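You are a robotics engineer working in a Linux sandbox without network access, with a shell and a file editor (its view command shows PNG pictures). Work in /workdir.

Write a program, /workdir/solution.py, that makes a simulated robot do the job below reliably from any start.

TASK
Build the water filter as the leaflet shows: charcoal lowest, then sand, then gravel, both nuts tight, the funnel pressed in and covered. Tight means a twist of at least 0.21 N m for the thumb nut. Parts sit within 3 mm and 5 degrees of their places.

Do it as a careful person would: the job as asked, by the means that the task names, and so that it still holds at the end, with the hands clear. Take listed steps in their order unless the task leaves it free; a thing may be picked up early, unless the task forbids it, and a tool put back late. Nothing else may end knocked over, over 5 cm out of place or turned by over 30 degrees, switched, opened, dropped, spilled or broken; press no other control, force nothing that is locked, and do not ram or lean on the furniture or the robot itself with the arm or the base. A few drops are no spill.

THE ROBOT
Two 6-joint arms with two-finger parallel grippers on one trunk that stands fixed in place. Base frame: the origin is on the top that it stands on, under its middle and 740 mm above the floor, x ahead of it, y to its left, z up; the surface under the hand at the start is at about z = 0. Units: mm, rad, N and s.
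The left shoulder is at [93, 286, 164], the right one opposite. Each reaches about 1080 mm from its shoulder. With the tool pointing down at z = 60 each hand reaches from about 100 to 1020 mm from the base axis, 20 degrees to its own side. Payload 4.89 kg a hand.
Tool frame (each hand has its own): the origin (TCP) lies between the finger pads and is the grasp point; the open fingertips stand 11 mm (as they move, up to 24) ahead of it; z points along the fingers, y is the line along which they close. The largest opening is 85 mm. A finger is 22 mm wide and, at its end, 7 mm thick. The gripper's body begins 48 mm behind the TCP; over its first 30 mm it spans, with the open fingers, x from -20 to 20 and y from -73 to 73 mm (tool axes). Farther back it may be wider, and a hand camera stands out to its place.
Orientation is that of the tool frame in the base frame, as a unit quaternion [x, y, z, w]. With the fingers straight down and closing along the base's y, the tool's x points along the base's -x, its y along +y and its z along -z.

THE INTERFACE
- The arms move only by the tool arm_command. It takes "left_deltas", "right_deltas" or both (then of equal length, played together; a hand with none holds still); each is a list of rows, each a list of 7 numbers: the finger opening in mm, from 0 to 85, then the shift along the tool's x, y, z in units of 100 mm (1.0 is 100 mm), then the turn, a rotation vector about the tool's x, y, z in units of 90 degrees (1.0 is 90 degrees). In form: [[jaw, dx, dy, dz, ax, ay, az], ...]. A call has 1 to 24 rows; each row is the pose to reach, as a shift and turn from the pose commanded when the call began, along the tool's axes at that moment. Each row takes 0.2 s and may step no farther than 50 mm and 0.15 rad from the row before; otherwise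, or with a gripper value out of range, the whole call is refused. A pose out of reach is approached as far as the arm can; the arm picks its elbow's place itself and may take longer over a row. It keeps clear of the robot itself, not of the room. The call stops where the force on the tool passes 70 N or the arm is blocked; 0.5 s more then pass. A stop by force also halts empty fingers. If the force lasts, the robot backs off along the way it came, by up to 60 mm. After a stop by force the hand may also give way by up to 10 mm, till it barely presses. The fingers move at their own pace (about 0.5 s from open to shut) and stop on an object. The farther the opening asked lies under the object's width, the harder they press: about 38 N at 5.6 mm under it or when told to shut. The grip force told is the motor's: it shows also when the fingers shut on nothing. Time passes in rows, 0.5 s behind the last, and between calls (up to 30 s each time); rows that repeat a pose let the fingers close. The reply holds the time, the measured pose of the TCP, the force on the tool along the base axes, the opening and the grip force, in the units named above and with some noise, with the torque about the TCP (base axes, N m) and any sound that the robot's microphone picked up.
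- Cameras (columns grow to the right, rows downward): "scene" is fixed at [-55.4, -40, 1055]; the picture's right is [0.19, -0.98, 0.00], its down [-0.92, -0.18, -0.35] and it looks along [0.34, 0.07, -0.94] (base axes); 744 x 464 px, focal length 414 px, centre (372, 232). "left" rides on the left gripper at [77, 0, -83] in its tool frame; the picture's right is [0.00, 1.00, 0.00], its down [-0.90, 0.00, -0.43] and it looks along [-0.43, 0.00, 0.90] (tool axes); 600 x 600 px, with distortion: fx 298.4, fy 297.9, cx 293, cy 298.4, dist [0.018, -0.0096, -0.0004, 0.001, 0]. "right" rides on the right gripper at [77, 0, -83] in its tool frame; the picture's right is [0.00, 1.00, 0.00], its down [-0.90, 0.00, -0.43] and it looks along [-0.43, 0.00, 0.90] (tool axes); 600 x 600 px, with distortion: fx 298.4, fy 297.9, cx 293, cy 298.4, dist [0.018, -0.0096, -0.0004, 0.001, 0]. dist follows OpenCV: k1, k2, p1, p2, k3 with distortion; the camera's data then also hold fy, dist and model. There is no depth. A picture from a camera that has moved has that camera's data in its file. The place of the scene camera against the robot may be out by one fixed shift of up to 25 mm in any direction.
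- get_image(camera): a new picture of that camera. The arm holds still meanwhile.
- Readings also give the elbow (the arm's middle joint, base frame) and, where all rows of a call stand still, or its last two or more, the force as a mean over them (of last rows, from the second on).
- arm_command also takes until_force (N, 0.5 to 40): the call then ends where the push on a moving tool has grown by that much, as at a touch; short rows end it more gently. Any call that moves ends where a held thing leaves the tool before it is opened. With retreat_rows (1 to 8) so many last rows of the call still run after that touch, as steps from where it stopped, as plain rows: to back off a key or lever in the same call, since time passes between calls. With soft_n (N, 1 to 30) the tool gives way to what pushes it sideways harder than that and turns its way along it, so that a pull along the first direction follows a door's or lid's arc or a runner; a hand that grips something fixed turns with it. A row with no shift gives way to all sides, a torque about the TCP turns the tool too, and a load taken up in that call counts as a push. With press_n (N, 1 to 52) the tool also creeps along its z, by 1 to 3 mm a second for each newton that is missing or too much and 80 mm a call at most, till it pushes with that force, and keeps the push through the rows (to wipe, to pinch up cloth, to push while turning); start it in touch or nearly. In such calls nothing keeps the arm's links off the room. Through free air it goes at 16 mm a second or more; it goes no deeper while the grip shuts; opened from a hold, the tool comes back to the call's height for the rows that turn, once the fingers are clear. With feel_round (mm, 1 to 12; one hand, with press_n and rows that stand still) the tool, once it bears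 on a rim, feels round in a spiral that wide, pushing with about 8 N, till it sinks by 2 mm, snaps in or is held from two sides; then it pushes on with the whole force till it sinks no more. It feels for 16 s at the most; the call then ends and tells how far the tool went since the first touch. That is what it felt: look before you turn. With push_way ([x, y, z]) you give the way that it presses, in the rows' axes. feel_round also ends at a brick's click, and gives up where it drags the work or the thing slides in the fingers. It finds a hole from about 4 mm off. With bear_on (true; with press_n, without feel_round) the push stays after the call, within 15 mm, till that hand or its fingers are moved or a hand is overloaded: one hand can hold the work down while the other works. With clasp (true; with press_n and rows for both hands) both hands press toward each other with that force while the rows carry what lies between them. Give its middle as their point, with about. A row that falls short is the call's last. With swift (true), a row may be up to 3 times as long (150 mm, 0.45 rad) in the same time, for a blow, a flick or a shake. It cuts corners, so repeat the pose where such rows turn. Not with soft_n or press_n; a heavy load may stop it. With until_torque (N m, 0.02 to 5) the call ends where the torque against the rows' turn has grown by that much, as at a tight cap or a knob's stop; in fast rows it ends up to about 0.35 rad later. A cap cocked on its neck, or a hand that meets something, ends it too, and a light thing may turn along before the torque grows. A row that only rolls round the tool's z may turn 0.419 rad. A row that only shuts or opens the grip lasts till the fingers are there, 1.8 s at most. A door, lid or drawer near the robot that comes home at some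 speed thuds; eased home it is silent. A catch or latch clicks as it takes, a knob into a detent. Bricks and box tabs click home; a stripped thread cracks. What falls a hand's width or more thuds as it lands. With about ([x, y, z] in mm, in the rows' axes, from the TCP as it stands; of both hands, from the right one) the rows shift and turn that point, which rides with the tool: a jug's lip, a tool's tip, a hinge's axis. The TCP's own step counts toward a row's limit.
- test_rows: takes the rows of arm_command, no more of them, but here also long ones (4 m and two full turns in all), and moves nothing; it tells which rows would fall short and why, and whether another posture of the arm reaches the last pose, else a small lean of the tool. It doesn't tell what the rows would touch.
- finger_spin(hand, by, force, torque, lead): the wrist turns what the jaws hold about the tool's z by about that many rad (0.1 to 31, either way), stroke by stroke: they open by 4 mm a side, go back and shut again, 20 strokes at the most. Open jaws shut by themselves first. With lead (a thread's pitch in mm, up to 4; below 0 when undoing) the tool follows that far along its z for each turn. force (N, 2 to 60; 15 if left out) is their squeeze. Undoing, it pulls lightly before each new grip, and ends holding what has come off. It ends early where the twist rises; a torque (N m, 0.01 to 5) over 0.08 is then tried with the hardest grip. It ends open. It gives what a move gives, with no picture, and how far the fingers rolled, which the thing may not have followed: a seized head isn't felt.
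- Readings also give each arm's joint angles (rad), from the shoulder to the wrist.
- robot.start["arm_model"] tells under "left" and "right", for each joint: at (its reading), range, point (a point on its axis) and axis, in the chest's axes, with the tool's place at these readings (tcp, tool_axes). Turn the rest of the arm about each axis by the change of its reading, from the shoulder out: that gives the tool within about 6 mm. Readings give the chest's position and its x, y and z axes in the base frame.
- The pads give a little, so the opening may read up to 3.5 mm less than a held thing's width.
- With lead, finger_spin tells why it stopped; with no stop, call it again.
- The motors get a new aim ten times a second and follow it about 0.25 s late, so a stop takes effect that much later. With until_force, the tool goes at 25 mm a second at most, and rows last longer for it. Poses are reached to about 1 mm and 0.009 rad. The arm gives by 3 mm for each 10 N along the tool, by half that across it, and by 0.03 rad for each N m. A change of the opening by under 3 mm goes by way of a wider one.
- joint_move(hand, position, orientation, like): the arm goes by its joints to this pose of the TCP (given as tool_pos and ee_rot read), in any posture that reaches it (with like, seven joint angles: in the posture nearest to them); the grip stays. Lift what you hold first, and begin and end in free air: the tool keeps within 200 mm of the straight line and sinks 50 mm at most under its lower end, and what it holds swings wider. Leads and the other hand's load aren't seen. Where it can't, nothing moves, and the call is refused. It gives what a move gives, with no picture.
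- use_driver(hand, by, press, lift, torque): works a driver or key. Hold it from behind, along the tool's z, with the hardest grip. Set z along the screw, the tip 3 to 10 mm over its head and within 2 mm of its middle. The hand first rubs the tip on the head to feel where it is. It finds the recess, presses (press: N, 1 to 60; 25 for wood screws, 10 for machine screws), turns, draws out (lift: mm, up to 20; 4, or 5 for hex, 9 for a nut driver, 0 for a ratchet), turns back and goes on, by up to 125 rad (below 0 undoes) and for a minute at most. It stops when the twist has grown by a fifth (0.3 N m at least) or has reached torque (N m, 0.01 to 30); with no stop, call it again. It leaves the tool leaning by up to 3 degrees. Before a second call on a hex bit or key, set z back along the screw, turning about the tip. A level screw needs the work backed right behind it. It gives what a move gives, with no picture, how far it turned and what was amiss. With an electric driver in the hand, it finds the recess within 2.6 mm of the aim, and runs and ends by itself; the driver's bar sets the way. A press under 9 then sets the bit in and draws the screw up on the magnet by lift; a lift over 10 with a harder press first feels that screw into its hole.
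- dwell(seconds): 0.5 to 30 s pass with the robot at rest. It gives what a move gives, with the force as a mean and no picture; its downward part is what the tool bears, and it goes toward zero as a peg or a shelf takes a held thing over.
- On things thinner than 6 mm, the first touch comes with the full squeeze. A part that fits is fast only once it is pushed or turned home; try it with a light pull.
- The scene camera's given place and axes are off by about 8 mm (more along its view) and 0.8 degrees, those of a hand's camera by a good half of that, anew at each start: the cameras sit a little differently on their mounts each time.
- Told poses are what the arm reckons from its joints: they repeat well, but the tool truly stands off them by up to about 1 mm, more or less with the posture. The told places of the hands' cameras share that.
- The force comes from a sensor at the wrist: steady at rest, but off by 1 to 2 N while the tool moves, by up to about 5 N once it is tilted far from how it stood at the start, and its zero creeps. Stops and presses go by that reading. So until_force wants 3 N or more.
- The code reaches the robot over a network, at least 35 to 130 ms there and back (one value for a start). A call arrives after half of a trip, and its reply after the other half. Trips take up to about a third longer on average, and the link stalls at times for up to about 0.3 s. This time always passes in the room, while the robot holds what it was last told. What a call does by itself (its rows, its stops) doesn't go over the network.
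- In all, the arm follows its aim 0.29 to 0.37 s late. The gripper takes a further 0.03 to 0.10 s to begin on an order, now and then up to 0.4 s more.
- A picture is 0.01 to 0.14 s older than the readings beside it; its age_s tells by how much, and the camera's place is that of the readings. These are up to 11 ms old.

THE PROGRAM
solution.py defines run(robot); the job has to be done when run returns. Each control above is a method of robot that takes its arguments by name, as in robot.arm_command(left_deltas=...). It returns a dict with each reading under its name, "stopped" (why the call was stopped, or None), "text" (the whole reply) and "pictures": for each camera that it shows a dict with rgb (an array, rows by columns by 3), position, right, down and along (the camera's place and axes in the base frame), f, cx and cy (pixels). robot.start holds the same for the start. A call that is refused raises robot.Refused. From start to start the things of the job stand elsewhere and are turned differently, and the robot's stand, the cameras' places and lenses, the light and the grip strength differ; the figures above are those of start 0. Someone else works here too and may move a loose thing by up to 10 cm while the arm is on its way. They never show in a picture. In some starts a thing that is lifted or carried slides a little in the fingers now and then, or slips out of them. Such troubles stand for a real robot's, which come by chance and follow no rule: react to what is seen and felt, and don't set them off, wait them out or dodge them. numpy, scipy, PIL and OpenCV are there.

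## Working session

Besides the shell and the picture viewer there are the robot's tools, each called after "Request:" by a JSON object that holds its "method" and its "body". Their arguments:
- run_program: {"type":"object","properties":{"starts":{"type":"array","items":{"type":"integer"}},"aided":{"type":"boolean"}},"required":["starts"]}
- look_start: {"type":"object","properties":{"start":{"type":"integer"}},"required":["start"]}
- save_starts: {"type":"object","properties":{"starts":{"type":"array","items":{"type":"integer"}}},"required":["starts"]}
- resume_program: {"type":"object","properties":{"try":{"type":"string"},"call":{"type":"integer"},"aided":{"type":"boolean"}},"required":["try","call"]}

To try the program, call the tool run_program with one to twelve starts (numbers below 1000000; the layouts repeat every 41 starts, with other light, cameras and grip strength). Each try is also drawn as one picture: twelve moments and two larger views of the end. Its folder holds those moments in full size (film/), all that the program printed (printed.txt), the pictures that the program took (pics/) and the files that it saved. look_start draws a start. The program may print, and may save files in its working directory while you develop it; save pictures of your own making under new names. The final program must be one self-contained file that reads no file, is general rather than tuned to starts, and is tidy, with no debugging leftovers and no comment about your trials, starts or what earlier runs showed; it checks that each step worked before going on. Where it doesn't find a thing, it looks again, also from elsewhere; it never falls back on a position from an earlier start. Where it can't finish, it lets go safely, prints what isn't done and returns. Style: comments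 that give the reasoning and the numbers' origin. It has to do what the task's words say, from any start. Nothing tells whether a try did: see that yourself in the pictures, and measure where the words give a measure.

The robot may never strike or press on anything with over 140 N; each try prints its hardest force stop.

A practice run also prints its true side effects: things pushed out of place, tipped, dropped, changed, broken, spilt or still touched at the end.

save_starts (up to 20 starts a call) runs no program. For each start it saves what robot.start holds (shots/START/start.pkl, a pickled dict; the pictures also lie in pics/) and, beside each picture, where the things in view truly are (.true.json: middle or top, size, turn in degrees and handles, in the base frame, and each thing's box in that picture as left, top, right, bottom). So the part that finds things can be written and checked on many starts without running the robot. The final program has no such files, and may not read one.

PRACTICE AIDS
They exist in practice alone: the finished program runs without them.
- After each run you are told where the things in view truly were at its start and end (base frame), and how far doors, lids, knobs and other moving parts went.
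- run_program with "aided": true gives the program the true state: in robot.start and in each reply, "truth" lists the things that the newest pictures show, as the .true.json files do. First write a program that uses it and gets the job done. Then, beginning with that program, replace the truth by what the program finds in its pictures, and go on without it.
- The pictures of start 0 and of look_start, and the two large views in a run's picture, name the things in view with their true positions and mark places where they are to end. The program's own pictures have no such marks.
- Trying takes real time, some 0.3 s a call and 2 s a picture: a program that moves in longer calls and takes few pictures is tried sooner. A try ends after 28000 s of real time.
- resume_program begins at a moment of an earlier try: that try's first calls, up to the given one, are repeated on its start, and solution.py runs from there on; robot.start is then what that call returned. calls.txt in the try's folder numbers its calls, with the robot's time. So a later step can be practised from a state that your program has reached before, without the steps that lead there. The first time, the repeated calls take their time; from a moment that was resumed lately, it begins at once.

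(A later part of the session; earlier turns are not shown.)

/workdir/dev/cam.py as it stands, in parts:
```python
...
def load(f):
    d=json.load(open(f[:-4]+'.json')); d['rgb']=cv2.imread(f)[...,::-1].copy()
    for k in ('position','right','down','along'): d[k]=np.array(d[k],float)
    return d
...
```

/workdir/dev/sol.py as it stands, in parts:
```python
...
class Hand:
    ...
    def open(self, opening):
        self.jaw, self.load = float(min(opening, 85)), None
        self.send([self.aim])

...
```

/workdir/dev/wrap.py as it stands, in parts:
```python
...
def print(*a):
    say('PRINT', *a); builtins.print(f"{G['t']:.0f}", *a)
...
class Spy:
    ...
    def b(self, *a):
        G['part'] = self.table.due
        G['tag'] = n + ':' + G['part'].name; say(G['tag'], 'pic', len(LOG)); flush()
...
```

```bash
cd /workdir; ls runs/028_start64/film; python3 -c "
from PIL import Image
import glob
f=sorted(glob.glob('runs/028_start64/film/*.png'))
a=Image.open('runs/028_start64/pics/000_scene.png'); b=Image.open(f[0]); c=Image.open(f[-1]); print(a.size,b.size)
W=Image.new('RGB',(1500,940)); W.paste(a,(0,0)); W.paste(b.resize((750,469)),(750,0)); W.paste(c.resize((750,469)),(0,470)); W.paste(Image.open('runs/028_start64/pics/000_right.png').resize((469,469)),(750,470)); W.save('view/a.png')"; python3 - <<'EOF'
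import json,glob,collections,pickle
for s in range(40):
    T=[]
    for f in glob.glob(f'/workdir/shots/{s}/pics/*.true.json'):
        d=json.load(open(f)); T+=d if isinstance(d,list) else d.get('things',d)
    l=[t['centre'][:2] for t in T if t['name']=='leaflet']; r=[t['centre'][:2] for t in T if t['name']=='red fuse']
    print(s,l[:1],r[:1],end=' | ')
EOF
```

```text
00_0s.png
01_41s.png
02_95s.png
03_174s.png
04_256s.png
05_361s.png
06_557s.png
07_765s.png
08_944s.png
09_1107s.png
10_1368s.png
11_1549s.png
(744, 464) (640, 400)
0 [[564.0, -10.0]] [[347.0, -390.0]] | 1 [[615.0, 28.0]] [[397.0, -390.0]] | 2 [[614.0, -10.0]] [] | 3 [[556.0, 51.0]] [] | 4 [[566.0, 20.0]] [[347.0, -390.0]] | 5 [[611.0, 35.0]] [[397.0, -390.0]] | 6 [[549.0, -15.0]] [] | 7 [[552.0, -70.0]] [[347.0, -440.0]] | 8 [[614.0, -10.0]] [[397.0, -390.0]] | 9 [[588.0, -16.0]] [[397.0, -390.0]] | 10 [[610.0, 60.0]] [[397.0, -340.0]] | 11 [[610.0, 42.0]] [[397.0, -390.0]] | 12 [[606.0, -146.0]] [[397.0, -490.0]] | 13 [[612.0, 29.0]] [[397.0, -390.0]] | 14 [] [[397.0, -490.0]] | 15 [[614.0, -10.0]] [[397.0, -390.0]] | 16 [[614.0, 90.0]] [[397.0, -290.0]] | 17 [[541.0, -39.0]] [] | 18 [[614.0, -10.0]] [[397.0, -390.0]] | 19 [[614.0, -10.0]] [[397.0, -390.0]] | 20 [[572.0, 9.0]] [[347.0, -390.0]] | 21 [[553.0, 92.0]] [[347.0, -340.0]] | 22 [[549.0, -13.0]] [] | 23 [[514.0, -110.0]] [] | 24 [[615.0, 106.0]] [[397.0, -290.0]] | 25 [[603.0, -27.0]] [[397.0, -440.0]] | 26 [[623.0, -62.0]] [[397.0, -440.0]] | 27 [[608.0, 9.0]] [[397.0, -390.0]] | 28 [[614.0, -110.0]] [[397.0, -490.0]] | 29 [[611.0, 3.0]] [[397.0, -390.0]] | 30 [[601.0, -78.0]] [[397.0, -390.0]] | 31 [[617.0, -52.0]] [[397.0, -440.0]] | 32 [[608.0, 9.0]] [[397.0, -390.0]] | 33 [[615.0, -125.0]] [[397.0, -490.0]] | 34 [[618.0, -60.0]] [[397.0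, -440.0]] | 35 [[607.0, -2.0]] [[397.0, -390.0]] | 36 [[607.0, 95.0]] [[397.0, -290.0]] | 37 [[606.0, -22.0]] [] | 38 [[601.0, -110.0]] [[397.0, -490.0]] | 39 [] [[397.0, -390.0]] | 
```

View /workdir/view/a.png

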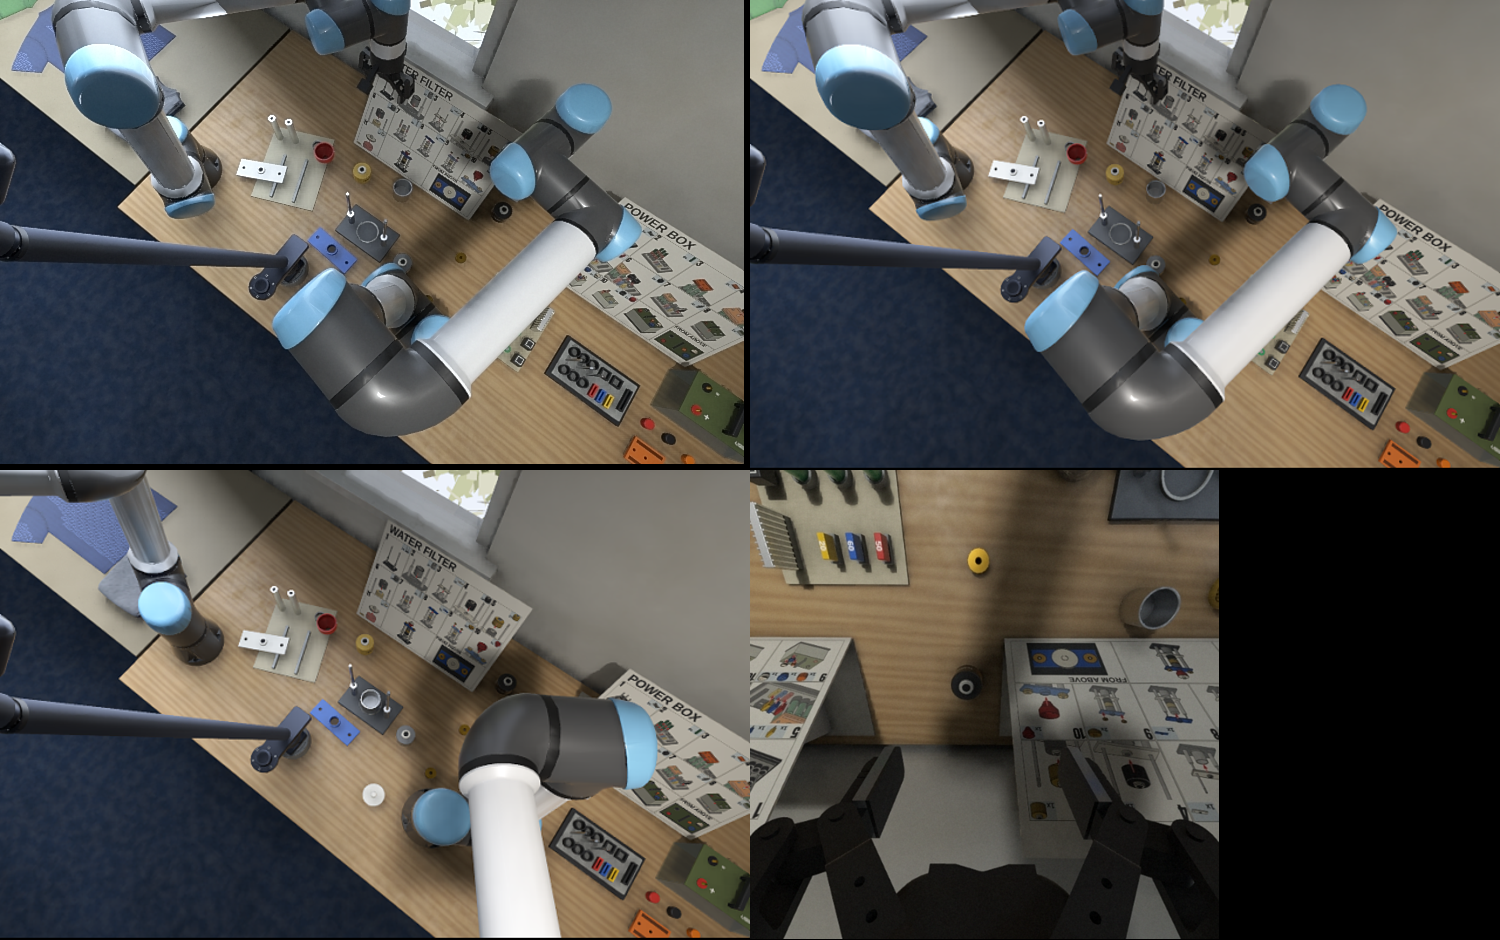

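```bash
cd /workdir; ls; wc -l src/*; cat src/50_room.py
```

```text
cache
cache_old
dev
pics
runs
shots
solution.py
src
src_014
src_019
src_022
src_024
src_v1
start0
view
   105 src/10_geom.py
   227 src/20_shapes.py
   447 src/30_vision.py
    95 src/40_robot.py
   158 src/45_hand.py
   330 src/50_room.py
   145 src/55_clear.py
   532 src/60_job.py
  2039 total
# ---------------------------------------------------------------------------------------------
# The parts in the leaflet's order, and the table with all that stands on it.
# ---------------------------------------------------------------------------------------------

SPINS = tuple(np.arange(24) * 15 * DEG)


@dataclass(frozen=True)
class Hold:
    """A place by which a part can be held: round unless it allows only some spins of the hand."""
    width: float
    height: float   # of that place in the part
    depth: float    # how far past it the fingertips go
    along: float = 0.0
    spins: tuple = SPINS

    def grip(self, spin, lean):
        """A tool pose in the part's frame; with no lean the fingers point down the part's axis."""
        return downward(self.along, 0, self.height, spin, lean) @ shift(0, 0, self.depth - tip_reach(self.width))


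@dataclass(eq=False)
class Part:
    name: str
    shape: Shape
    hue: int
    seat: tuple         # x and z of its foot in the stand's frame
    entry: float        # how far over its place of rest it first meets the filter
    holds: tuple        # best first
    tilts: tuple        # the tilts, in degrees, at which it can lie other than upright
    releases: tuple     # the tilts at which it may be let go on the table, best first
    thread: float = 0   # how far over its seat it comes to rest, to be screwed down from there

    def seats(self, height=0.0):
        """Its seat in the stand's frame, at each turn that it may have there."""
        x, z = self.seat
        return [shift(x, 0, z + height) @ turn(0, 0, a) for a in (SPINS[::12] if self.shape.period else SPINS)]


def plate_kind(shape, boss, mid_plane):
    """A plate's round boss leaves the hand free to turn clear of the rods. Its edges, near either
    end, serve to turn it over."""
    edges = (Hold(54, mid_plane, 8, along, SPINS[::12]) for along in (-56, -32, 32, 56))
    return dict(shape=shape, holds=(boss, *edges), tilts=(180,), releases=(0, 30, 45, 60, 180))


# The seats follow from the parts' heights, stacked on the sole and on the rods' shoulders. Grips
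# go as deep as the part or the 37 mm pads allow.
CAN_KIND = dict(tilts=(90, 180), releases=(0, 20, 90, 180))
CARTRIDGE_KIND = dict(shape=CARTRIDGE, entry=7, holds=(Hold(52, 23, 13),), **CAN_KIND)
SLEEVE_KIND = dict(shape=SLEEVE, entry=135, holds=tuple(Hold(20, z, 13) for z in (92, 60, 28)),
                   tilts=(90,), releases=(0, 90))
NUT_KIND = dict(shape=NUT, entry=11, holds=(Hold(30, 10, 6),), tilts=(90, 180), releases=(0, 90, 180), thread=7.5)
PARTS = (
    Part('cup', CUP, GREY, (0, 12), 6, (Hold(54, 39, 13),), **CAN_KIND),
    Part('spout plate', hue=GREY, seat=(0, 71), entry=143, **plate_kind(SPOUT_PLATE, Hold(24, 20.5, 3.2), 13)),
    Part('charcoal', hue=GREY, seat=(0, 88), **CARTRIDGE_KIND),
    Part('sand', hue=YELLOW, seat=(0, 124), **CARTRIDGE_KIND),
    Part('gravel', hue=GREY, seat=(0, 160), **CARTRIDGE_KIND),
    Part('first sleeve', hue=GREY, seat=(ROD_X, 88), **SLEEVE_KIND),
    Part('second sleeve', hue=GREY, seat=(-ROD_X, 88), **SLEEVE_KIND),
    Part('top plate', hue=BLUE, seat=(0, 196.5), entry=26.5, **plate_kind(TOP_PLATE, Hold(32, 14, 5.3), 4)),
    Part('first nut', hue=YELLOW, seat=(ROD_X, 204.5), **NUT_KIND),
    Part('second nut', hue=YELLOW, seat=(-ROD_X, 204.5), **NUT_KIND),
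    Part('funnel', FUNNEL, RED, (0, 205.8), 9, (Hold(58, 41, 13),), (62, 90, 180), (0, 62, 90, 180)),
    Part('lid', LID, GREY, (0, 250.5), 7.5, (Hold(16, 19, 7.5), Hold(59, 9, 8)), (145, 180),
         (0, 20, 40, 145, 180)),
)
NAMED = {part.name: part for part in PARTS}


@lru_cache(None)
def filter_shape(count):
    """The stand with so many parts built in, and those of its edges that mostly show from above."""
    members = [(STAND, 0, 0), *((part.shape, *part.seat) for part in PARTS[:count])]
    solids = STAND.solids + [Shifted(solid, (x, 0, z)) for shape, x, z in members[1:] for solid in shape.solids]
    edges = np.concatenate([shape.edges + np.outer((1, 0, 0, 0), (x, 0, z)) for shape, x, z in members])
    hidden = np.mean([Shape(solids).hides(edges[:, 0], eye) for eye in circle(9, 18)[::2, 0] * 25], 0)
    flanks = [shape.flanks + (x, 0, 0, z, 0, 0) for shape, x, z in members]
    return Shape(solids, [edges[hidden < 0.6]], flanks, period=math.pi)


TABLE_TOP = (-20, -560), (660, 640)     # the part of it between the robot and the wall
ALL_ROUND = (-130, -800), (700, 680)    # with the rest, to which a part may roll
TALL = 290.0                            # over the leaflet, the tallest thing on the table
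WALL_X = 715.0
# A part's fit scores 0.5 to 0.85, that to clutter mostly under 0.35. To the parts holder's straight
# rails a plate or a lying sleeve may fit with nearly 0.5, or PLAIN with the bonus for a fallen part.
BELIEVED, SURE, PLAIN = 0.36, 0.47, 0.57


def levels_for(shape):
    """The heights at which to look for it: the parts holder is 5 mm thick, its rails for the plates higher."""
    return (0, 12) if shape.period else (2,)


class Relief:
    """How high unknown things may stand over each place: up to the lowest point through which some
    picture shows the table's wood. What no picture clears counts as tall."""
    LOW, HIGH, CELL = (-120, -720), (760, 760), 10

    def __init__(self, views=(), known=()):
        self.places = grid(self.LOW, self.HIGH, self.CELL)
        self.size = np.subtract(self.HIGH, self.LOW) // self.CELL + 1
        heights = np.full(len(self.places), TALL)
        for view in views:
            wood = cv2.erode((view.hues[WOOD] & view.clear).astype(np.uint8), np.ones((3, 3), np.uint8))
            for z in np.arange(0, TALL, 15):
                heights[(heights > z) & (wood[view.cells(view.pixels(self.places + z * UP))] > 0)] = z
        modelled = np.zeros(self.size, bool)
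        for thing in known:
            modelled[self.cells(thing.skin)] = True
        heights = heights.reshape(self.size) * ~ndimage.binary_dilation(modelled, iterations=2)
        # The leaflet leans back at 70 degrees, and the foot of so steep a face is hard to see.
        slope = self.CELL * math.tan(70 * DEG) * np.arange(self.size[0])[:, None]
        self.heights = ndimage.maximum_filter(np.minimum.accumulate(heights - slope) + slope, 3)

    def cells(self, points):
        index = np.round((points[:, :2] - self.LOW) / self.CELL).astype(int)
        return tuple(np.clip(index, 0, self.size - 1).T)

    def depth(self, points):
        """How deep under it each point lies."""
        return self.heights[self.cells(points)] - points[:, 2]

    def free_places(self, things):
        """Places on bare table, each with its distance from the nearest thing."""
        taken = self.heights > 0
        for thing in things:
            taken[self.cells(thing.skin)] = True
        return self.places, self.CELL * ndimage.distance_transform_edt(~taken).ravel()


class Table:
    """What the pictures have shown. 'loose' gives the thing for each part whose place is known,
    'taken_from' where the others were last seen, 'lifted_from' where a hand last got hold of them.
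    'seated' lists the parts that are built in, 'letdowns' what proved other than it looked."""

    def __init__(self):
        self.stand, self.loose, self.taken_from, self.lifted_from, self.seated = None, {}, {}, {}, []
        self.relief, self.first_views, self.letdowns = Relief(), (), []

    def build_in(self, part):
        self.seated.append(part)
        self.stand = Thing(filter_shape(len(self.seated)), self.stand.pose)

    @property
    def due(self):
        """The part that is next to be built in, or None."""
        return next((part for part in PARTS if part not in self.seated), None)

    def things(self, but=None):
        loose = [thing for part, thing in self.loose.items() if part is not but]
        return [self.stand, *loose] if self.stand else loose

    def height_in_seat(self, part):
        """How far over its seat a loose part is, or infinity if it isn't in line with the seat."""
        off = inverse(self.stand.pose @ part.seats()[0]) @ self.loose[part].pose
        askew = abs(wrap(heading(off), math.pi)) if part.shape.period else 0
        return off[2, 3] if norm(off[:2, 3]) < 3.5 and max(askew, self.loose[part].tilt) < 5 * DEG else math.inf

    def find_stand(self, views):
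        shape = filter_shape(len(self.seated))
        found = search(shape, GREY, resting(shape), grid((40, -300), (540, 300), 7), views, tries=3)
        if not found or found[0].score < 0.8 * BELIEVED:
            raise Setback('the stand is not to be seen')
        # The stand looks the same from both ends; it keeps the end from which its seats count.
        flipped = self.stand and found[0].pose[:3, 0] @ self.stand.pose[:3, 0] < 0
        self.stand = Thing(shape, found[0].pose @ turn(0, 0, math.pi if flipped else 0))

    def calibrate(self, views):
        """Sets the cameras' mounts right by the stand and the parts that are plain to see. The
        cartridges and the cup stand on the table; the others may rest on the parts holder."""
        self.find_stand(views)
        marks = [(self.stand, GREY, (5, 5, 0, 0, 0, 0.04))]
        for name, count in (('sand', 1), ('charcoal', 2), ('funnel', 1), ('top plate', 1), ('spout plate', 1),
                            ('cup', 1)):
            shape, hue = NAMED[name].shape, NAMED[name].hue
            found = search(shape, hue, resting(shape), grid(*TABLE_TOP, 7, levels_for(shape)), views,
                           [mark[0] for mark in marks], tries=2 * count + 1)
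            for thing in found[:count]:
                marks.append((Thing(shape, shift(*thing.middle[:2], 0)), hue, (5, 5, 0, 0, 0, 0))
                             if shape in (CARTRIDGE, CUP) else (thing, hue, (5, 5, 5, 0.1, 0.1, 0.05)))
        self.stand = calibrate(calibrate(marks, views), views)[0][0]

    def sight_stand(self, views, others=()):
        """Puts the stand where these views show it. Returns it as seen: afloat by the cameras' own
        errors in height and tilt, so that those drop out against a part in the same picture."""
        def fitted(guess):
            return fit(guess, views, (4, 4, 1, 0.004, 0.004, 0.03), others, (5, 3, 2, 1.5))

        shape, seen = self.stand.shape, fitted(self.stand)
        if seen.score < 0.6:
            # It is loose, and a part that feels for its way in can drag it by some 10 mm.
            nudged = fitted(locate(shape, [self.stand.pose], views, (5, 5, 0, 0, 0, 0.07), others))
            # Where a load hides most of it, a wrong place can fit as well as the right one.
            seen = nudged if nudged.score > seen.score + 0.12 else seen
        if seen.score < BELIEVED:
            self.find_stand(views)
            seen = fitted(self.stand)
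        if seen.score < 0.8 * BELIEVED:
            raise Setback('the stand does not look as it should')
        self.stand = Thing(shape, shift(*seen.middle[:2], 0) @ turn(0, 0, heading(seen.pose)), seen.score)
        return seen

    def recount(self, views):
        """A falling thing can knock cartridges off; from the first that is gone, all parts count as
        loose again. One that is there fits with over 0.4, an empty seat with under 0.2."""
        frame = Thing(STAND, self.stand.pose)
        built = {part: Thing(part.shape, frame.pose @ part.seats()[0], SURE) for part in self.seated}
        for k, thing in enumerate(built.values()):
            pictures, others = showing(views, thing), [frame, *(t for t in built.values() if t is not thing)]
            if (thing.shape is CARTRIDGE and len(pictures) > 2 and NAMED['top plate'] not in built
                    and fit(thing, pictures, (1, 1, 1, 0, 0, 0), others).score < 0.25):
                self.loose.update(list(built.items())[k:])
                self.seated, self.stand = self.seated[:k], Thing(filter_shape(k), frame.pose)
                return

    def take_stock(self, views):
        """Confirms what is known, and searches for the rest."""
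        if not self.first_views:
            self.first_views = [copy.copy(view) for view in views]
            self.calibrate(views)
        self.sight_stand(views)
        self.recount(views)
        for part, thing in list(self.loose.items()):
            seen = settled(part.shape, part.hue, [thing.pose], views, self.things(part))
            if seen.score > max(0.75 * thing.score, 0.8 * BELIEVED):
                self.loose[part] = seen
            else:
                self.take(part)
        # Coloured parts come first, then the grey ones from the most to the least distinct.
        for name in ('sand', 'top plate', 'funnel', 'first nut', 'charcoal', 'spout plate', 'first sleeve',
                     'lid', 'cup'):
            kind = NAMED[name]
            missing = [part for part in PARTS if (part.shape, part.hue) == (kind.shape, kind.hue)
                       and part not in self.loose and part not in self.seated]
            if missing:
                found = self.search_for(missing[0], len(missing), views)
                if name == 'charcoal':
                    found.sort(key=lambda thing: filling_brightness(thing, views))
                    if len(found) == 1 and filling_brightness(found[0], views) > -0.9:
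                        missing.reverse()
                self.loose.update(zip(missing, found))
        self.relief = Relief(views, self.things())

    def there_from_the_start(self, thing, views):
        before, now = (fit(thing, showing(pictures, thing), (1, 1, 1, 0, 0, 0)).score
                       for pictures in (self.first_views, views))
        return before > 0.75 * now

    def search_for(self, part, count, views):
        """The likeliest things of the part's kind."""
        shape, found = part.shape, []
        things = self.things() + [Thing(other.shape, self.stand.pose @ other.seats()[0]) for other in self.seated
                                  if other.shape is shape]
        lost, thorough = part in self.taken_from, len(views) > len(self.first_views)

        def note(thing, pictures, least, discount=0.0):
            # A part that has fallen shows its edges less well, but it stands out from the table.
            thing.score += 0.2 * standing_out(thing, part.hue, pictures) if lost else 0
            # A sleeve's ends show best, so one that slants can pass for an upright one in mid air.
            afloat = shape is SLEEVE and thing.tilt < 5 * DEG and 9 < thing.pose[2, 3] < 80
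            if thing.score > max(least, PLAIN if lost and shape.period else 0) and not afloat:
                found.append(thing)
            thing.score -= discount + sum(
                0.08 + 0.07 * (abs(thing.tilt - other.tilt) < 0.7) for other in self.letdowns
                if other.shape is shape and norm(thing.middle - other.middle) < 0.4 * shape.reach)

        def hunt(tilts, area, levels, pictures, least, discount=0.0):
            for tilt in tilts:
                for thing in search(shape, part.hue, resting(shape, tilt), grid(*area, 7, levels), pictures,
                                    things, 2 * count + 3):
                    # What has lain still all along is not the part that was in the hand.
                    if part not in self.lifted_from or not self.there_from_the_start(thing, views):
                        note(thing, pictures, least, discount)

        def enough(least):
            return sum(thing.score > least for thing in distinct(found, things)) >= count

        levels = levels_for(shape)
        if not lost:
            # Clutter easily passes for a lying part, so that needs more views and a better fit.
            hunt([0], TABLE_TOP, levels, views, BELIEVED)
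            if thorough and not enough(BELIEVED):
                hunt(part.tilts, TABLE_TOP, levels, views, SURE)
            return distinct(found, things)[:count]
        # A part that got away may be back in its place, or on the way into its seat.
        for place in (places[part] for places in (self.taken_from, self.lifted_from) if part in places):
            note(settled(shape, part.hue, [place], views, things), views, BELIEVED)
        if shape is SLEEVE and part in self.lifted_from:
            # If it fell back on its 22 mm peg, it may have jammed aslant near the top of that.
            slants = [self.lifted_from[part] @ shift(0, 0, 20) @ turn(0, 0, way) @ turn(tilt * DEG, 0, 0)
                      @ shift(0, 0, -6) for way in SPINS for tilt in (12, 18, 24)]
            slanted = locate(shape, slants, views, (2, 2, 3, 0.05, 0.05, 0), things, part.hue)
            if slanted.tilt > 8 * DEG:
                note(slanted, views, BELIEVED)
        way_in = np.array([self.stand.pose @ part.seats(height)[0]
                           for height in np.arange(0, part.thread + part.entry + 1, 2)])
        way_in = way_in[np.argsort(-rough_scores(shape, way_in, views))[:4]]
        note(settled(shape, part.hue, way_in, views, things, snug=shape is SLEEVE), views, BELIEVED)
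        # Else it lies where the pictures have changed. Failing that, it is in the stand, or was
        # overlooked. Till all viewpoints have been tried, only a plain sighting counts.
        news = [view.since(first, things) for view in views for first in self.first_views
                if view.lens is first.lens and alike(view.tool, first.tool, 0.05, 3)]
        tilts, least = (0, *part.tilts), SURE if thorough else PLAIN
        hunt(tilts, ALL_ROUND, levels, news, least - 0.1 * thorough)
        if not enough(SURE + 0.18):
            middle, ledges = self.stand.middle[:2], {12, 88, part.seat[1], ROD_TOP if shape.period else 12}
            hunt(tilts, (middle - 80, middle + 80), sorted(ledges), views, least, 0.1)
        if not enough(BELIEVED):
            hunt(tilts, TABLE_TOP, levels, views, least, 0.1)
        return [Thing(shape, thing.pose, max(thing.score - 0.2, 0)) for thing in distinct(found, things)[:count]]

    def take(self, part):
        self.taken_from[part] = self.loose.pop(part).pose

    def doubt(self, part):
        """Drops a sighting that the hand could not bear out, so that others come before it."""
        self.letdowns.append(self.loose[part])
        self.take(part)


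def filling_brightness(cartridge, views):
    """A cartridge's top against its white nipple: charcoal gives about -1.3 and gravel -0.5."""
    top, nipple = (apply(cartridge.pose, circle(r, z)[:, 0]) for r, z in ((20, 36), (9.3, 43)))
    return np.median([np.log(view.colours(top).mean() / view.colours(nipple).mean())
                      for view in views if view.shows(top).all()] or [0])
```

```bash
cd /workdir; cat src/40_robot.py
```

```text
# ---------------------------------------------------------------------------------------------
# The arms' geometry. Link lengths are those of robot.start["arm_model"]; the links' girths were
# taken from pictures. Joint angles are the six that move, in the order of the readings.
# ---------------------------------------------------------------------------------------------

UPPER_ARM, FOREARM, WRIST_LINK, HAND_LENGTH, SIDE_STEP = 425.0, 392.0, 100.0, 242.0, 134.0
PADDING = 25.0      # the forearm and wrist bear on things this far outside the girths that they show
MAST = np.array([[0, 0, 0, 0, 0, 50, 48.0], [-15, 0, 100, -166, 0, 800, 28.0]])


def capsule_distance(points, capsules):
    """From each point to the nearest of the capsules, given as rows of (end, end, radius)."""
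    start, run = capsules[:, :3], capsules[:, 3:6] - capsules[:, :3]
    offset = points[:, None] - start
    along = np.clip((offset * run).sum(-1) / (run * run).sum(-1), 0, 1)
    return (norm(offset - along[..., None] * run) - capsules[:, 6]).min(1)


def beads(capsules):
    """Points along the capsules, 25 mm apart at most, and the radius at each."""
    counts = (norm(capsules[:, 3:6] - capsules[:, :3]) // 25 + 2).astype(int)
    points = [np.linspace(c[:3], c[3:6], n) for c, n in zip(capsules, counts)]
    return np.concatenate(points), np.repeat(capsules[:, 6], counts)


class Linkage:
    """One arm. side is 1 for the left and -1 for the right: they mirror each other."""

    def __init__(self, model, chest, side):
        self.side = side
        self.base = np.add(chest, model['point'][0])
        self.limits = np.delete(model['range'], 2, 0)

    def _plane(self, swivel):
        """The level direction in which the arm reaches, and the one to which its hand is set off."""
        cos, sin = math.cos(swivel), math.sin(swivel)
        return np.array([cos, -self.side * sin, 0]), np.array([-sin, -self.side * cos, 0])

    def joints(self, tool):
        """The joint angles for a tool pose, or None where the arm can't take it with room to spare."""
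        fingers = tool[:3, 2]
        wrist = tool[:3, 3] - HAND_LENGTH * fingers - self.base
        away = math.hypot(*wrist[:2])
        if away < SIDE_STEP + 20:
            return None
        swivel = -self.side * math.atan2(wrist[1], wrist[0]) - math.asin(SIDE_STEP / away)
        ahead, inward = self._plane(swivel)
        link = unit(np.cross(inward, fingers)) * self.side
        out, up = (wrist - WRIST_LINK * link) @ np.array([ahead, UP]).T
        bend = (out ** 2 + up ** 2 - UPPER_ARM ** 2 - FOREARM ** 2) / (2 * UPPER_ARM * FOREARM)
        if not -0.96 < bend < 0.92:
            return None
        elbow = math.acos(bend)
        shoulder = math.atan2(out, up) - math.atan2(FOREARM * math.sin(elbow), UPPER_ARM + FOREARM * bend)
        nod = shoulder + elbow + math.pi / 2 - math.atan2(link @ ahead, link[2])
        wag = math.acos(np.clip(fingers @ inward, -1, 1))
        roll = self.side * math.atan2(np.cross(link, tool[:3, 0]) @ fingers, -link @ tool[:3, 0])
        angles = np.array([swivel, shoulder, elbow, nod, wag, roll])
        room = np.minimum(angles - self.limits[:, 0], self.limits[:, 1] - angles)
        # With the fingers along the shoulder's axis two joints line up, and the wrist would whirl.
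        return angles if room.min() > 0.08 and math.sin(wag) > 0.35 else None

    def _chain(self, angles):
        swivel, shoulder, elbow, nod, wag, _ = angles
        ahead, inward = self._plane(swivel)
        upper, fore, link = (ahead * math.sin(a) + UP * math.cos(a) for a in
                             (shoulder, shoulder + elbow, shoulder + elbow + math.pi / 2 - nod))
        fingers = np.cross(link, inward) * self.side * math.sin(wag) + inward * math.cos(wag)
        return inward, upper, fore, link, fingers

    def tool(self, angles):
        inward, upper, fore, link, fingers = self._chain(angles)
        place = (self.base + UPPER_ARM * upper + FOREARM * fore + SIDE_STEP * inward
                 + WRIST_LINK * link + HAND_LENGTH * fingers)
        axes = np.stack([-link, np.cross(fingers, -link), fingers], 1)
        return pose(place, axes) @ turn(0, 0, -self.side * angles[5])

    def capsules(self, angles):
        """Rows 0 to 3 are the base and upper arm, 4 and 5 the forearm, 6 and 7 the wrist."""
        inward, upper, fore, link, fingers = self._chain(angles)
        base, elbow = self.base, self.base + UPPER_ARM * upper
        end = elbow + FOREARM * fore
        knuckle = end + SIDE_STEP * inward
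        wrist = knuckle + WRIST_LINK * link
        return np.array([np.r_[a, b, r] for a, b, r in (
            (base - 160 * UP, base + 20 * UP, 62),
            (base + 38 * inward, base + 158 * inward, 60),
            (base + 138 * inward, elbow + 138 * inward, 50),
            (elbow + 27 * inward, elbow + 147 * inward, 55),
            (elbow + 7 * inward, end + 7 * inward, 40),
            (end - 13 * inward, knuckle, 40),
            (knuckle - 10 * link, wrist + 10 * link, 40),
            (wrist - 20 * fingers, wrist + 100 * fingers, 40))])
```

```bash
cd /workdir; cat src/55_clear.py src/45_hand.py
```

```text
# ---------------------------------------------------------------------------------------------
# Room to move. One hand works at a time while the other arm is swung back out of its way.
# ---------------------------------------------------------------------------------------------

PARKED = np.array([-2.6, -0.25, 1.45, 1.2, math.pi / 2, 0.0])
ROOM = 1.5          # the least gap that counts as clear of a thing whose shape is known
SPARE = 8           # so much of their margin may the arms use up on the way to a tight place
RISKY = 18          # see Clearance.risk


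def apart(body, thing):
    """The gap between two things; where that is wide, only what their bounding balls leave."""
    rough = norm(body.middle - thing.middle) - body.shape.reach - thing.shape.reach
    return rough if rough > 20 else body.distance(thing.skin).min()


class Clearance:
    """The room that a hand has, with this opening and load, among all things but one part."""

    def __init__(self, hand, other, table, opening, load=None, but=None):
        self.hand, self.linkage, self.opening, self.load = hand, hand.linkage, round(opening), load
        self.parked = other.linkage.capsules(PARKED)
        self.things, self.relief = table.things(but), table.relief

    def gap(self, tool, margin=0, things=True):
        """The least room that the arm, the hand and its load have at this pose, beyond a margin
        round the things."""
        angles = self.linkage.joints(tool)
        if angles is None:
            return -math.inf
        links = self.linkage.capsules(angles)
        bodies = [Thing(gripper(self.opening), tool)]
        bodies += [Thing(self.load.shape, tool @ self.load.pose)] if self.load else []
        skin = np.concatenate([body.skin for body in bodies])
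        (wrist, wrist_girth), (arm, arm_girth) = beads(links[5:]), beads(links[2:])
        # The robot blocks a move that brings a hand or an arm within some 40 mm of the arms' capsules.
        gaps = [min(capsule_distance(body.skin[::3], np.vstack([links[:4], self.parked])).min() - least
                    for body, least in zip(bodies, (42, 20))),
                (capsule_distance(wrist, links[:3]) - wrist_girth).min() - 42,
                (capsule_distance(arm, self.parked) - arm_girth).min() - 42,
                capsule_distance(skin[::3], MAST).min() - 5,
                (capsule_distance(arm, MAST) - arm_girth).min() - PADDING,
                WALL_X - max(skin[:, 0].max(), (arm[:, 0] + arm_girth).max() + PADDING),
                (arm[:, 2] - arm_girth).min() - PADDING,
                # The table's height is known far better than any thing's place.
                4 * bodies[0].skin[:, 2].min()]
        for thing in self.things if things else ():
            for body in bodies:
                near = thing.skin[norm(thing.skin - body.middle) < body.shape.reach + 20]
                if len(near):
                    gaps.append(body.distance(near).min() - margin)
            if capsule_distance(thing.middle[None], links[4:7])[0] < thing.shape.reach + 2 * PADDING:
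                gaps.append(capsule_distance(thing.skin[::4], links[4:7]).min() - PADDING - margin)
        return min(gaps)

    def least_gap(self, tools):
        """The room at the first of these poses and at the others, by which the hand comes and goes."""
        least = math.inf
        for k, tool in enumerate(tools):
            least = min(least, self.gap(tool, SPARE) + SPARE if k else self.gap(tool))
            if least < ROOM:
                break
        return least

    def points(self, tool, load=None):
        """Points on the hand and on a load, and points round the forearm and wrist."""
        middles, girth = beads(self.linkage.capsules(self.linkage.joints(tool))[4:7])
        rims = [middles + (girth[:, None] + PADDING) * way for way in (*np.eye(3)[:2], *-np.eye(3))]
        skins = [gripper(self.opening).skin] + ([load.skin] if load else [])
        return apply(tool, np.vstack(skins)), np.vstack(rims)

    def headroom(self, tool):
        return -self.relief.depth(np.vstack(self.points(tool, self.load))).max()

    def risk(self, tool):
        """How likely unknown things are in the way: about 1 with the fingertips among low clutter,
        and RISKY with the wrist at a leaflet. Those stand beyond x = 400, and the wrist feels no touch."""
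        hand, arm = self.points(tool)
        overall = np.maximum(self.relief.depth(np.vstack([hand, arm])), 0).mean()
        wrist = self.relief.depth(arm[arm[:, 0] > 400]).max(initial=0)
        return 4 * overall + 0.4 * wrist + RISKY * any(alike(tool, bump, 0.3, 60) for bump in self.hand.bumps)

    def slips_past(self, start, end):
        """Whether the hand, shifted along this line, keeps 5 mm from each thing, or about as much as it
        has at the start. It could hook a plate, which is thin and juts out, so no step exceeds the gap."""
        run = end[:3, 3] - start[:3, 3]
        for thing in self.things:
            gone, least = 0, None
            while gone < norm(run):
                gap = apart(Thing(gripper(self.opening), pose(gone * unit(run)) @ start), thing)
                least = min(gap - 1, 5) if least is None else least
                if gap < least:
                    return False
                gone += max(gap - least, 5)
        return True

    def passable(self, start, end):
        """Whether the hand can leave a tight place along this line. Straight up a load meets no thing."""
        way, aslant = line(start, end), norm(end[:2, 3] - start[:2, 3]) > 1
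        return (all(self.gap(tool, SPARE, aslant) > -SPARE for tool in way[::-1]) and self.slips_past(start, end)
                and not (aslant and max(map(self.risk, way)) > self.risk(way[0]) + 1))

    def outward(self, tool, distance):
        return pose(distance * unit((tool[:3, 3] - self.linkage.base) * FLAT)) @ tool

    def climb(self, tool, level):
        """Where the tool rises to be at a level: straight above, or else farther in or out if the
        arm can't reach so high or would meet itself. None if there is no such place."""
        lifted = shift(0, 0, max(level - tool[2, 3], 0)) @ tool
        tops = (self.outward(lifted, push) for push in sorted(range(-240, 241, 30), key=abs))
        return next((top for top in tops if self.passable(tool, top)), None)

    def way_out(self, tool):
        """From where the hand can rise over all things: right there or, if it is under its own
        shoulder, farther out or back along its fingers. None if it can't get away."""
        feet = (self.outward(tool @ shift(0, 0, -back), push) for back in (0, 90, 180) for push in (0, 50, 100))
        return next((foot for foot in feet
                     if self.passable(tool, foot) and self.climb(foot, TALL + 40) is not None), None)

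    def routes(self, start, goal):
        """The ways up, across by the joints and down again that clear all things, the lowest first.
        The first two and the last two corners of each lead out and in."""
        feet = [self.way_out(end) for end in (start, goal)]
        if any(foot is None for foot in feet):
            return
        for level in np.arange(min(foot[2, 3] for foot in feet), 640, 30):
            ends = [self.climb(foot, level) for foot in feet]
            if any(end is None for end in ends):
                continue
            first, last = map(self.linkage.joints, ends)
            rough = np.array([self.linkage.tool(q)[:3, 3] for q in np.linspace(first, last, 9)])
            twisted = np.abs(last - first)[[0, 3, 4, 5]].max() + norm(rotvec(inverse(ends[0]) @ ends[1]))
            rows = math.ceil(max(8 * norm(np.diff(rough, axis=0)).max() / 44, twisted / 0.26, 1))
            sweep = [self.linkage.tool(q) for q in np.linspace(first, last, 2 * rows + 1)]
            if all(self.gap(tool, margin=15) > 0 and self.headroom(tool) > 15 for tool in sweep):
                # The arm lags and would cut the upper corners, so they are held for two rows.
                yield [feet[0], ends[0], ends[0], *sweep[2::2], ends[1], feet[1], goal]

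    def way_to(self, goal):
        """The first way that the robot can follow, direct or by way of the open middle, or None."""
        start, middle = self.hand.aim, downward(350, self.hand.side * 200, 420)
        detours = (a + b for a, b in zip(self.routes(start, middle), self.routes(middle, goal)))
        return next(filter(self.hand.reaches, itertools.chain(self.routes(start, goal), detours)), None)


# ---------------------------------------------------------------------------------------------
# One hand: its moves, its grip and its camera.
# ---------------------------------------------------------------------------------------------

BACK_OFF = 45.0


class Setback(Exception):
    """A step went amiss in a way that a fresh look and another try may mend."""


class Lost(Exception):
    """A part is nowhere in sight, from any place."""


def line(start, end, step=45.0):
    """Poses along the straight way, a row apart: a row may be 50 mm and 0.15 rad long."""
    move = inverse(start) @ end
    move = np.append(move[:3, 3], rotvec(move))
    count = max(1, math.ceil(norm(move[:3]) / step), math.ceil(norm(move[3:]) / 0.14))
    return list(start @ twists(np.linspace(0 * move, move, count + 1)[1:]))


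class Hand:
    """'aim' is the commanded pose, from which rows count; 'load' is what the jaws hold, as a
    thing in the tool's frame; 'bumps' are the poses at which the arm leant on something."""

    def __init__(self, robot, name, side):
        self.robot, self.name, self.side = robot, name, side
        self.reply = robot.start
        model = robot.start['arm_model'][name]
        self.linkage = Linkage(model, robot.start['chest position'], side)
        axes = Rotation.from_matrix(np.transpose(model['tool_axes']))
        self.aim = pose(self.read('tool_pos'), axes.as_matrix())
        self.lens = Lens(robot.start['pictures'][name], self.aim)
        self.jaw, self.load, self.held_width, self.tare, self.bumps = 85.0, None, 0.0, 0.0, []

    def read(self, what):
        return np.float64(self.reply[f'{self.name}_{what}'])

    def weight(self):
        """What hangs on the hand, against the reading at rest just before it gripped."""
        return self.tare - self.read('wrist_force')[2]

    @property
    def opening(self):
        return round(self.held_width if self.load else self.jaw)

    def resync(self):
        """Takes the aim from the readings. The arm sags by a few mrad, which would add up if it
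        were taken over each time, so the aim keeps its orientation unless that is plainly off."""
        measured = pose(self.read('tool_pos'), Rotation.from_quat(self.read('ee_rot')).as_matrix())
        if norm(rotvec(inverse(self.aim) @ measured)) < 0.015:
            measured[:3, :3] = self.aim[:3, :3]
        self.aim = measured

    def check_load(self):
        if self.load and ('left the tool' in self.reply['text'] or self.read('width') < self.held_width - 5):
            self.open(self.held_width + 8)
            raise Setback('it left the fingers')

    def rows(self, poses):
        rows, last = [], np.zeros(3)
        for step in inverse(self.aim) @ np.array(poses):
            # Past half a turn the rotation vector goes on growing rather than flip to the short way.
            short = rotvec(step)
            last = min(short, short - 2 * math.pi * unit(short), key=lambda v: norm(v - last))
            rows.append([self.jaw, *(step[:3, 3] / 100).tolist(), *(last / (math.pi / 2)).tolist()])
        return {f'{self.name}_deltas': rows}

    def reaches(self, poses):
        """Whether the robot itself finds a way through these poses in reach."""
        samples = poses[::-math.ceil(len(poses) / 24)][::-1]
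        return 'fall short' not in self.robot.test_rows(**self.rows(samples))['text']

    def send(self, poses, **options):
        """One call. Returns whether it was stopped, which only a call that feels its way may be."""
        self.reply = self.robot.arm_command(**self.rows(poses), **options)
        self.aim = poses[-1]
        stopped = self.reply['stopped']
        trouble = [words for words in ('out of reach', 'leant on something') if words in self.reply['text']]
        if stopped or trouble:
            self.resync()
        if 'leant on something' in trouble:
            self.bumps.append(self.aim)
        self.check_load()
        if trouble or stopped and (not options or 'blocked' in stopped):
            raise Setback(stopped or trouble[0])
        return bool(stopped)

    def play(self, poses, **options):
        """Runs through poses that lie a row apart. Returns whether a touch ended it."""
        while poses:
            # A row's turn counts from the call's start, so a call keeps short of half a turn.
            turns = [norm(rotvec(inverse(self.aim) @ p)) for p in poses[:24]]
            count = next((k for k, angle in enumerate(turns) if angle > 2.4), len(turns))
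            if self.send(poses[:count], **options):
                return True
            poses = poses[count:]
        return False

    def move(self, *goals, step=45.0, **options):
        corners = (self.aim, *goals)
        return self.play([p for a, b in zip(corners, goals) for p in line(a, b, step)], **options)

    def probe(self, *goals, step=5.0, force=4):
        """Moves till the last goal or a touch, and tells which. The arm stops 0.25 s late and gives
        3 mm for 10 N, so rows of 5 mm meet a thing with some 20 N more, and rows of 1.5 mm with 6."""
        return self.move(*goals, step=step, until_force=force)

    def over(self, height):
        return shift(0, 0, height) @ self.aim

    def press(self, force, **options):
        """Pushes down, then eases off by as much as the arm gave (0.35 mm a newton). Returns
        whether the push ended by itself."""
        down = -self.aim[2, :3]
        ended = self.send([self.aim] * 8, press_n=force, push_way=down.tolist(), **options)
        self.move(self.over(0.35 * max(self.read('wrist_force')[2] - 1, 0)))
        self.settle()
        return ended

    def screw(self, torque, pitch):
        """Turns what is between the jaws for up to a minute. Returns whether it came tight."""
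        self.load = None
        self.reply = self.robot.finger_spin(hand=self.name, by=31, force=15, torque=torque, lead=pitch)
        self.jaw = float(self.read('width'))
        self.resync()
        return 'rose to the torque' in self.reply['text']

    def shut(self, width):
        """Grips a thing of this width with the full force, which takes 5.6 mm under the width and
        up to 3.5 for the pads. Returns whether such a thing is there."""
        self.jaw = width - 10.0
        self.send([self.aim])
        self.held_width = float(self.read('width'))
        return -4 < self.held_width - width < 3

    def open(self, opening):
        self.jaw, self.load = float(min(opening, 85)), None
        self.send([self.aim])

    def let_go(self, opening):
        """Opens, and draws the fingers back by a little more than the pads' length."""
        self.open(opening)
        self.move(self.aim @ shift(0, 0, -BACK_OFF), step=12)

    def settle(self):
        self.reply = self.robot.dwell(seconds=0.6)
        self.resync()
        self.check_load()

    def look(self):
        self.settle()
        picture = self.robot.get_image(camera=self.name)['pictures'][self.name]
        return View(self.lens, picture, self.read('width'))
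```

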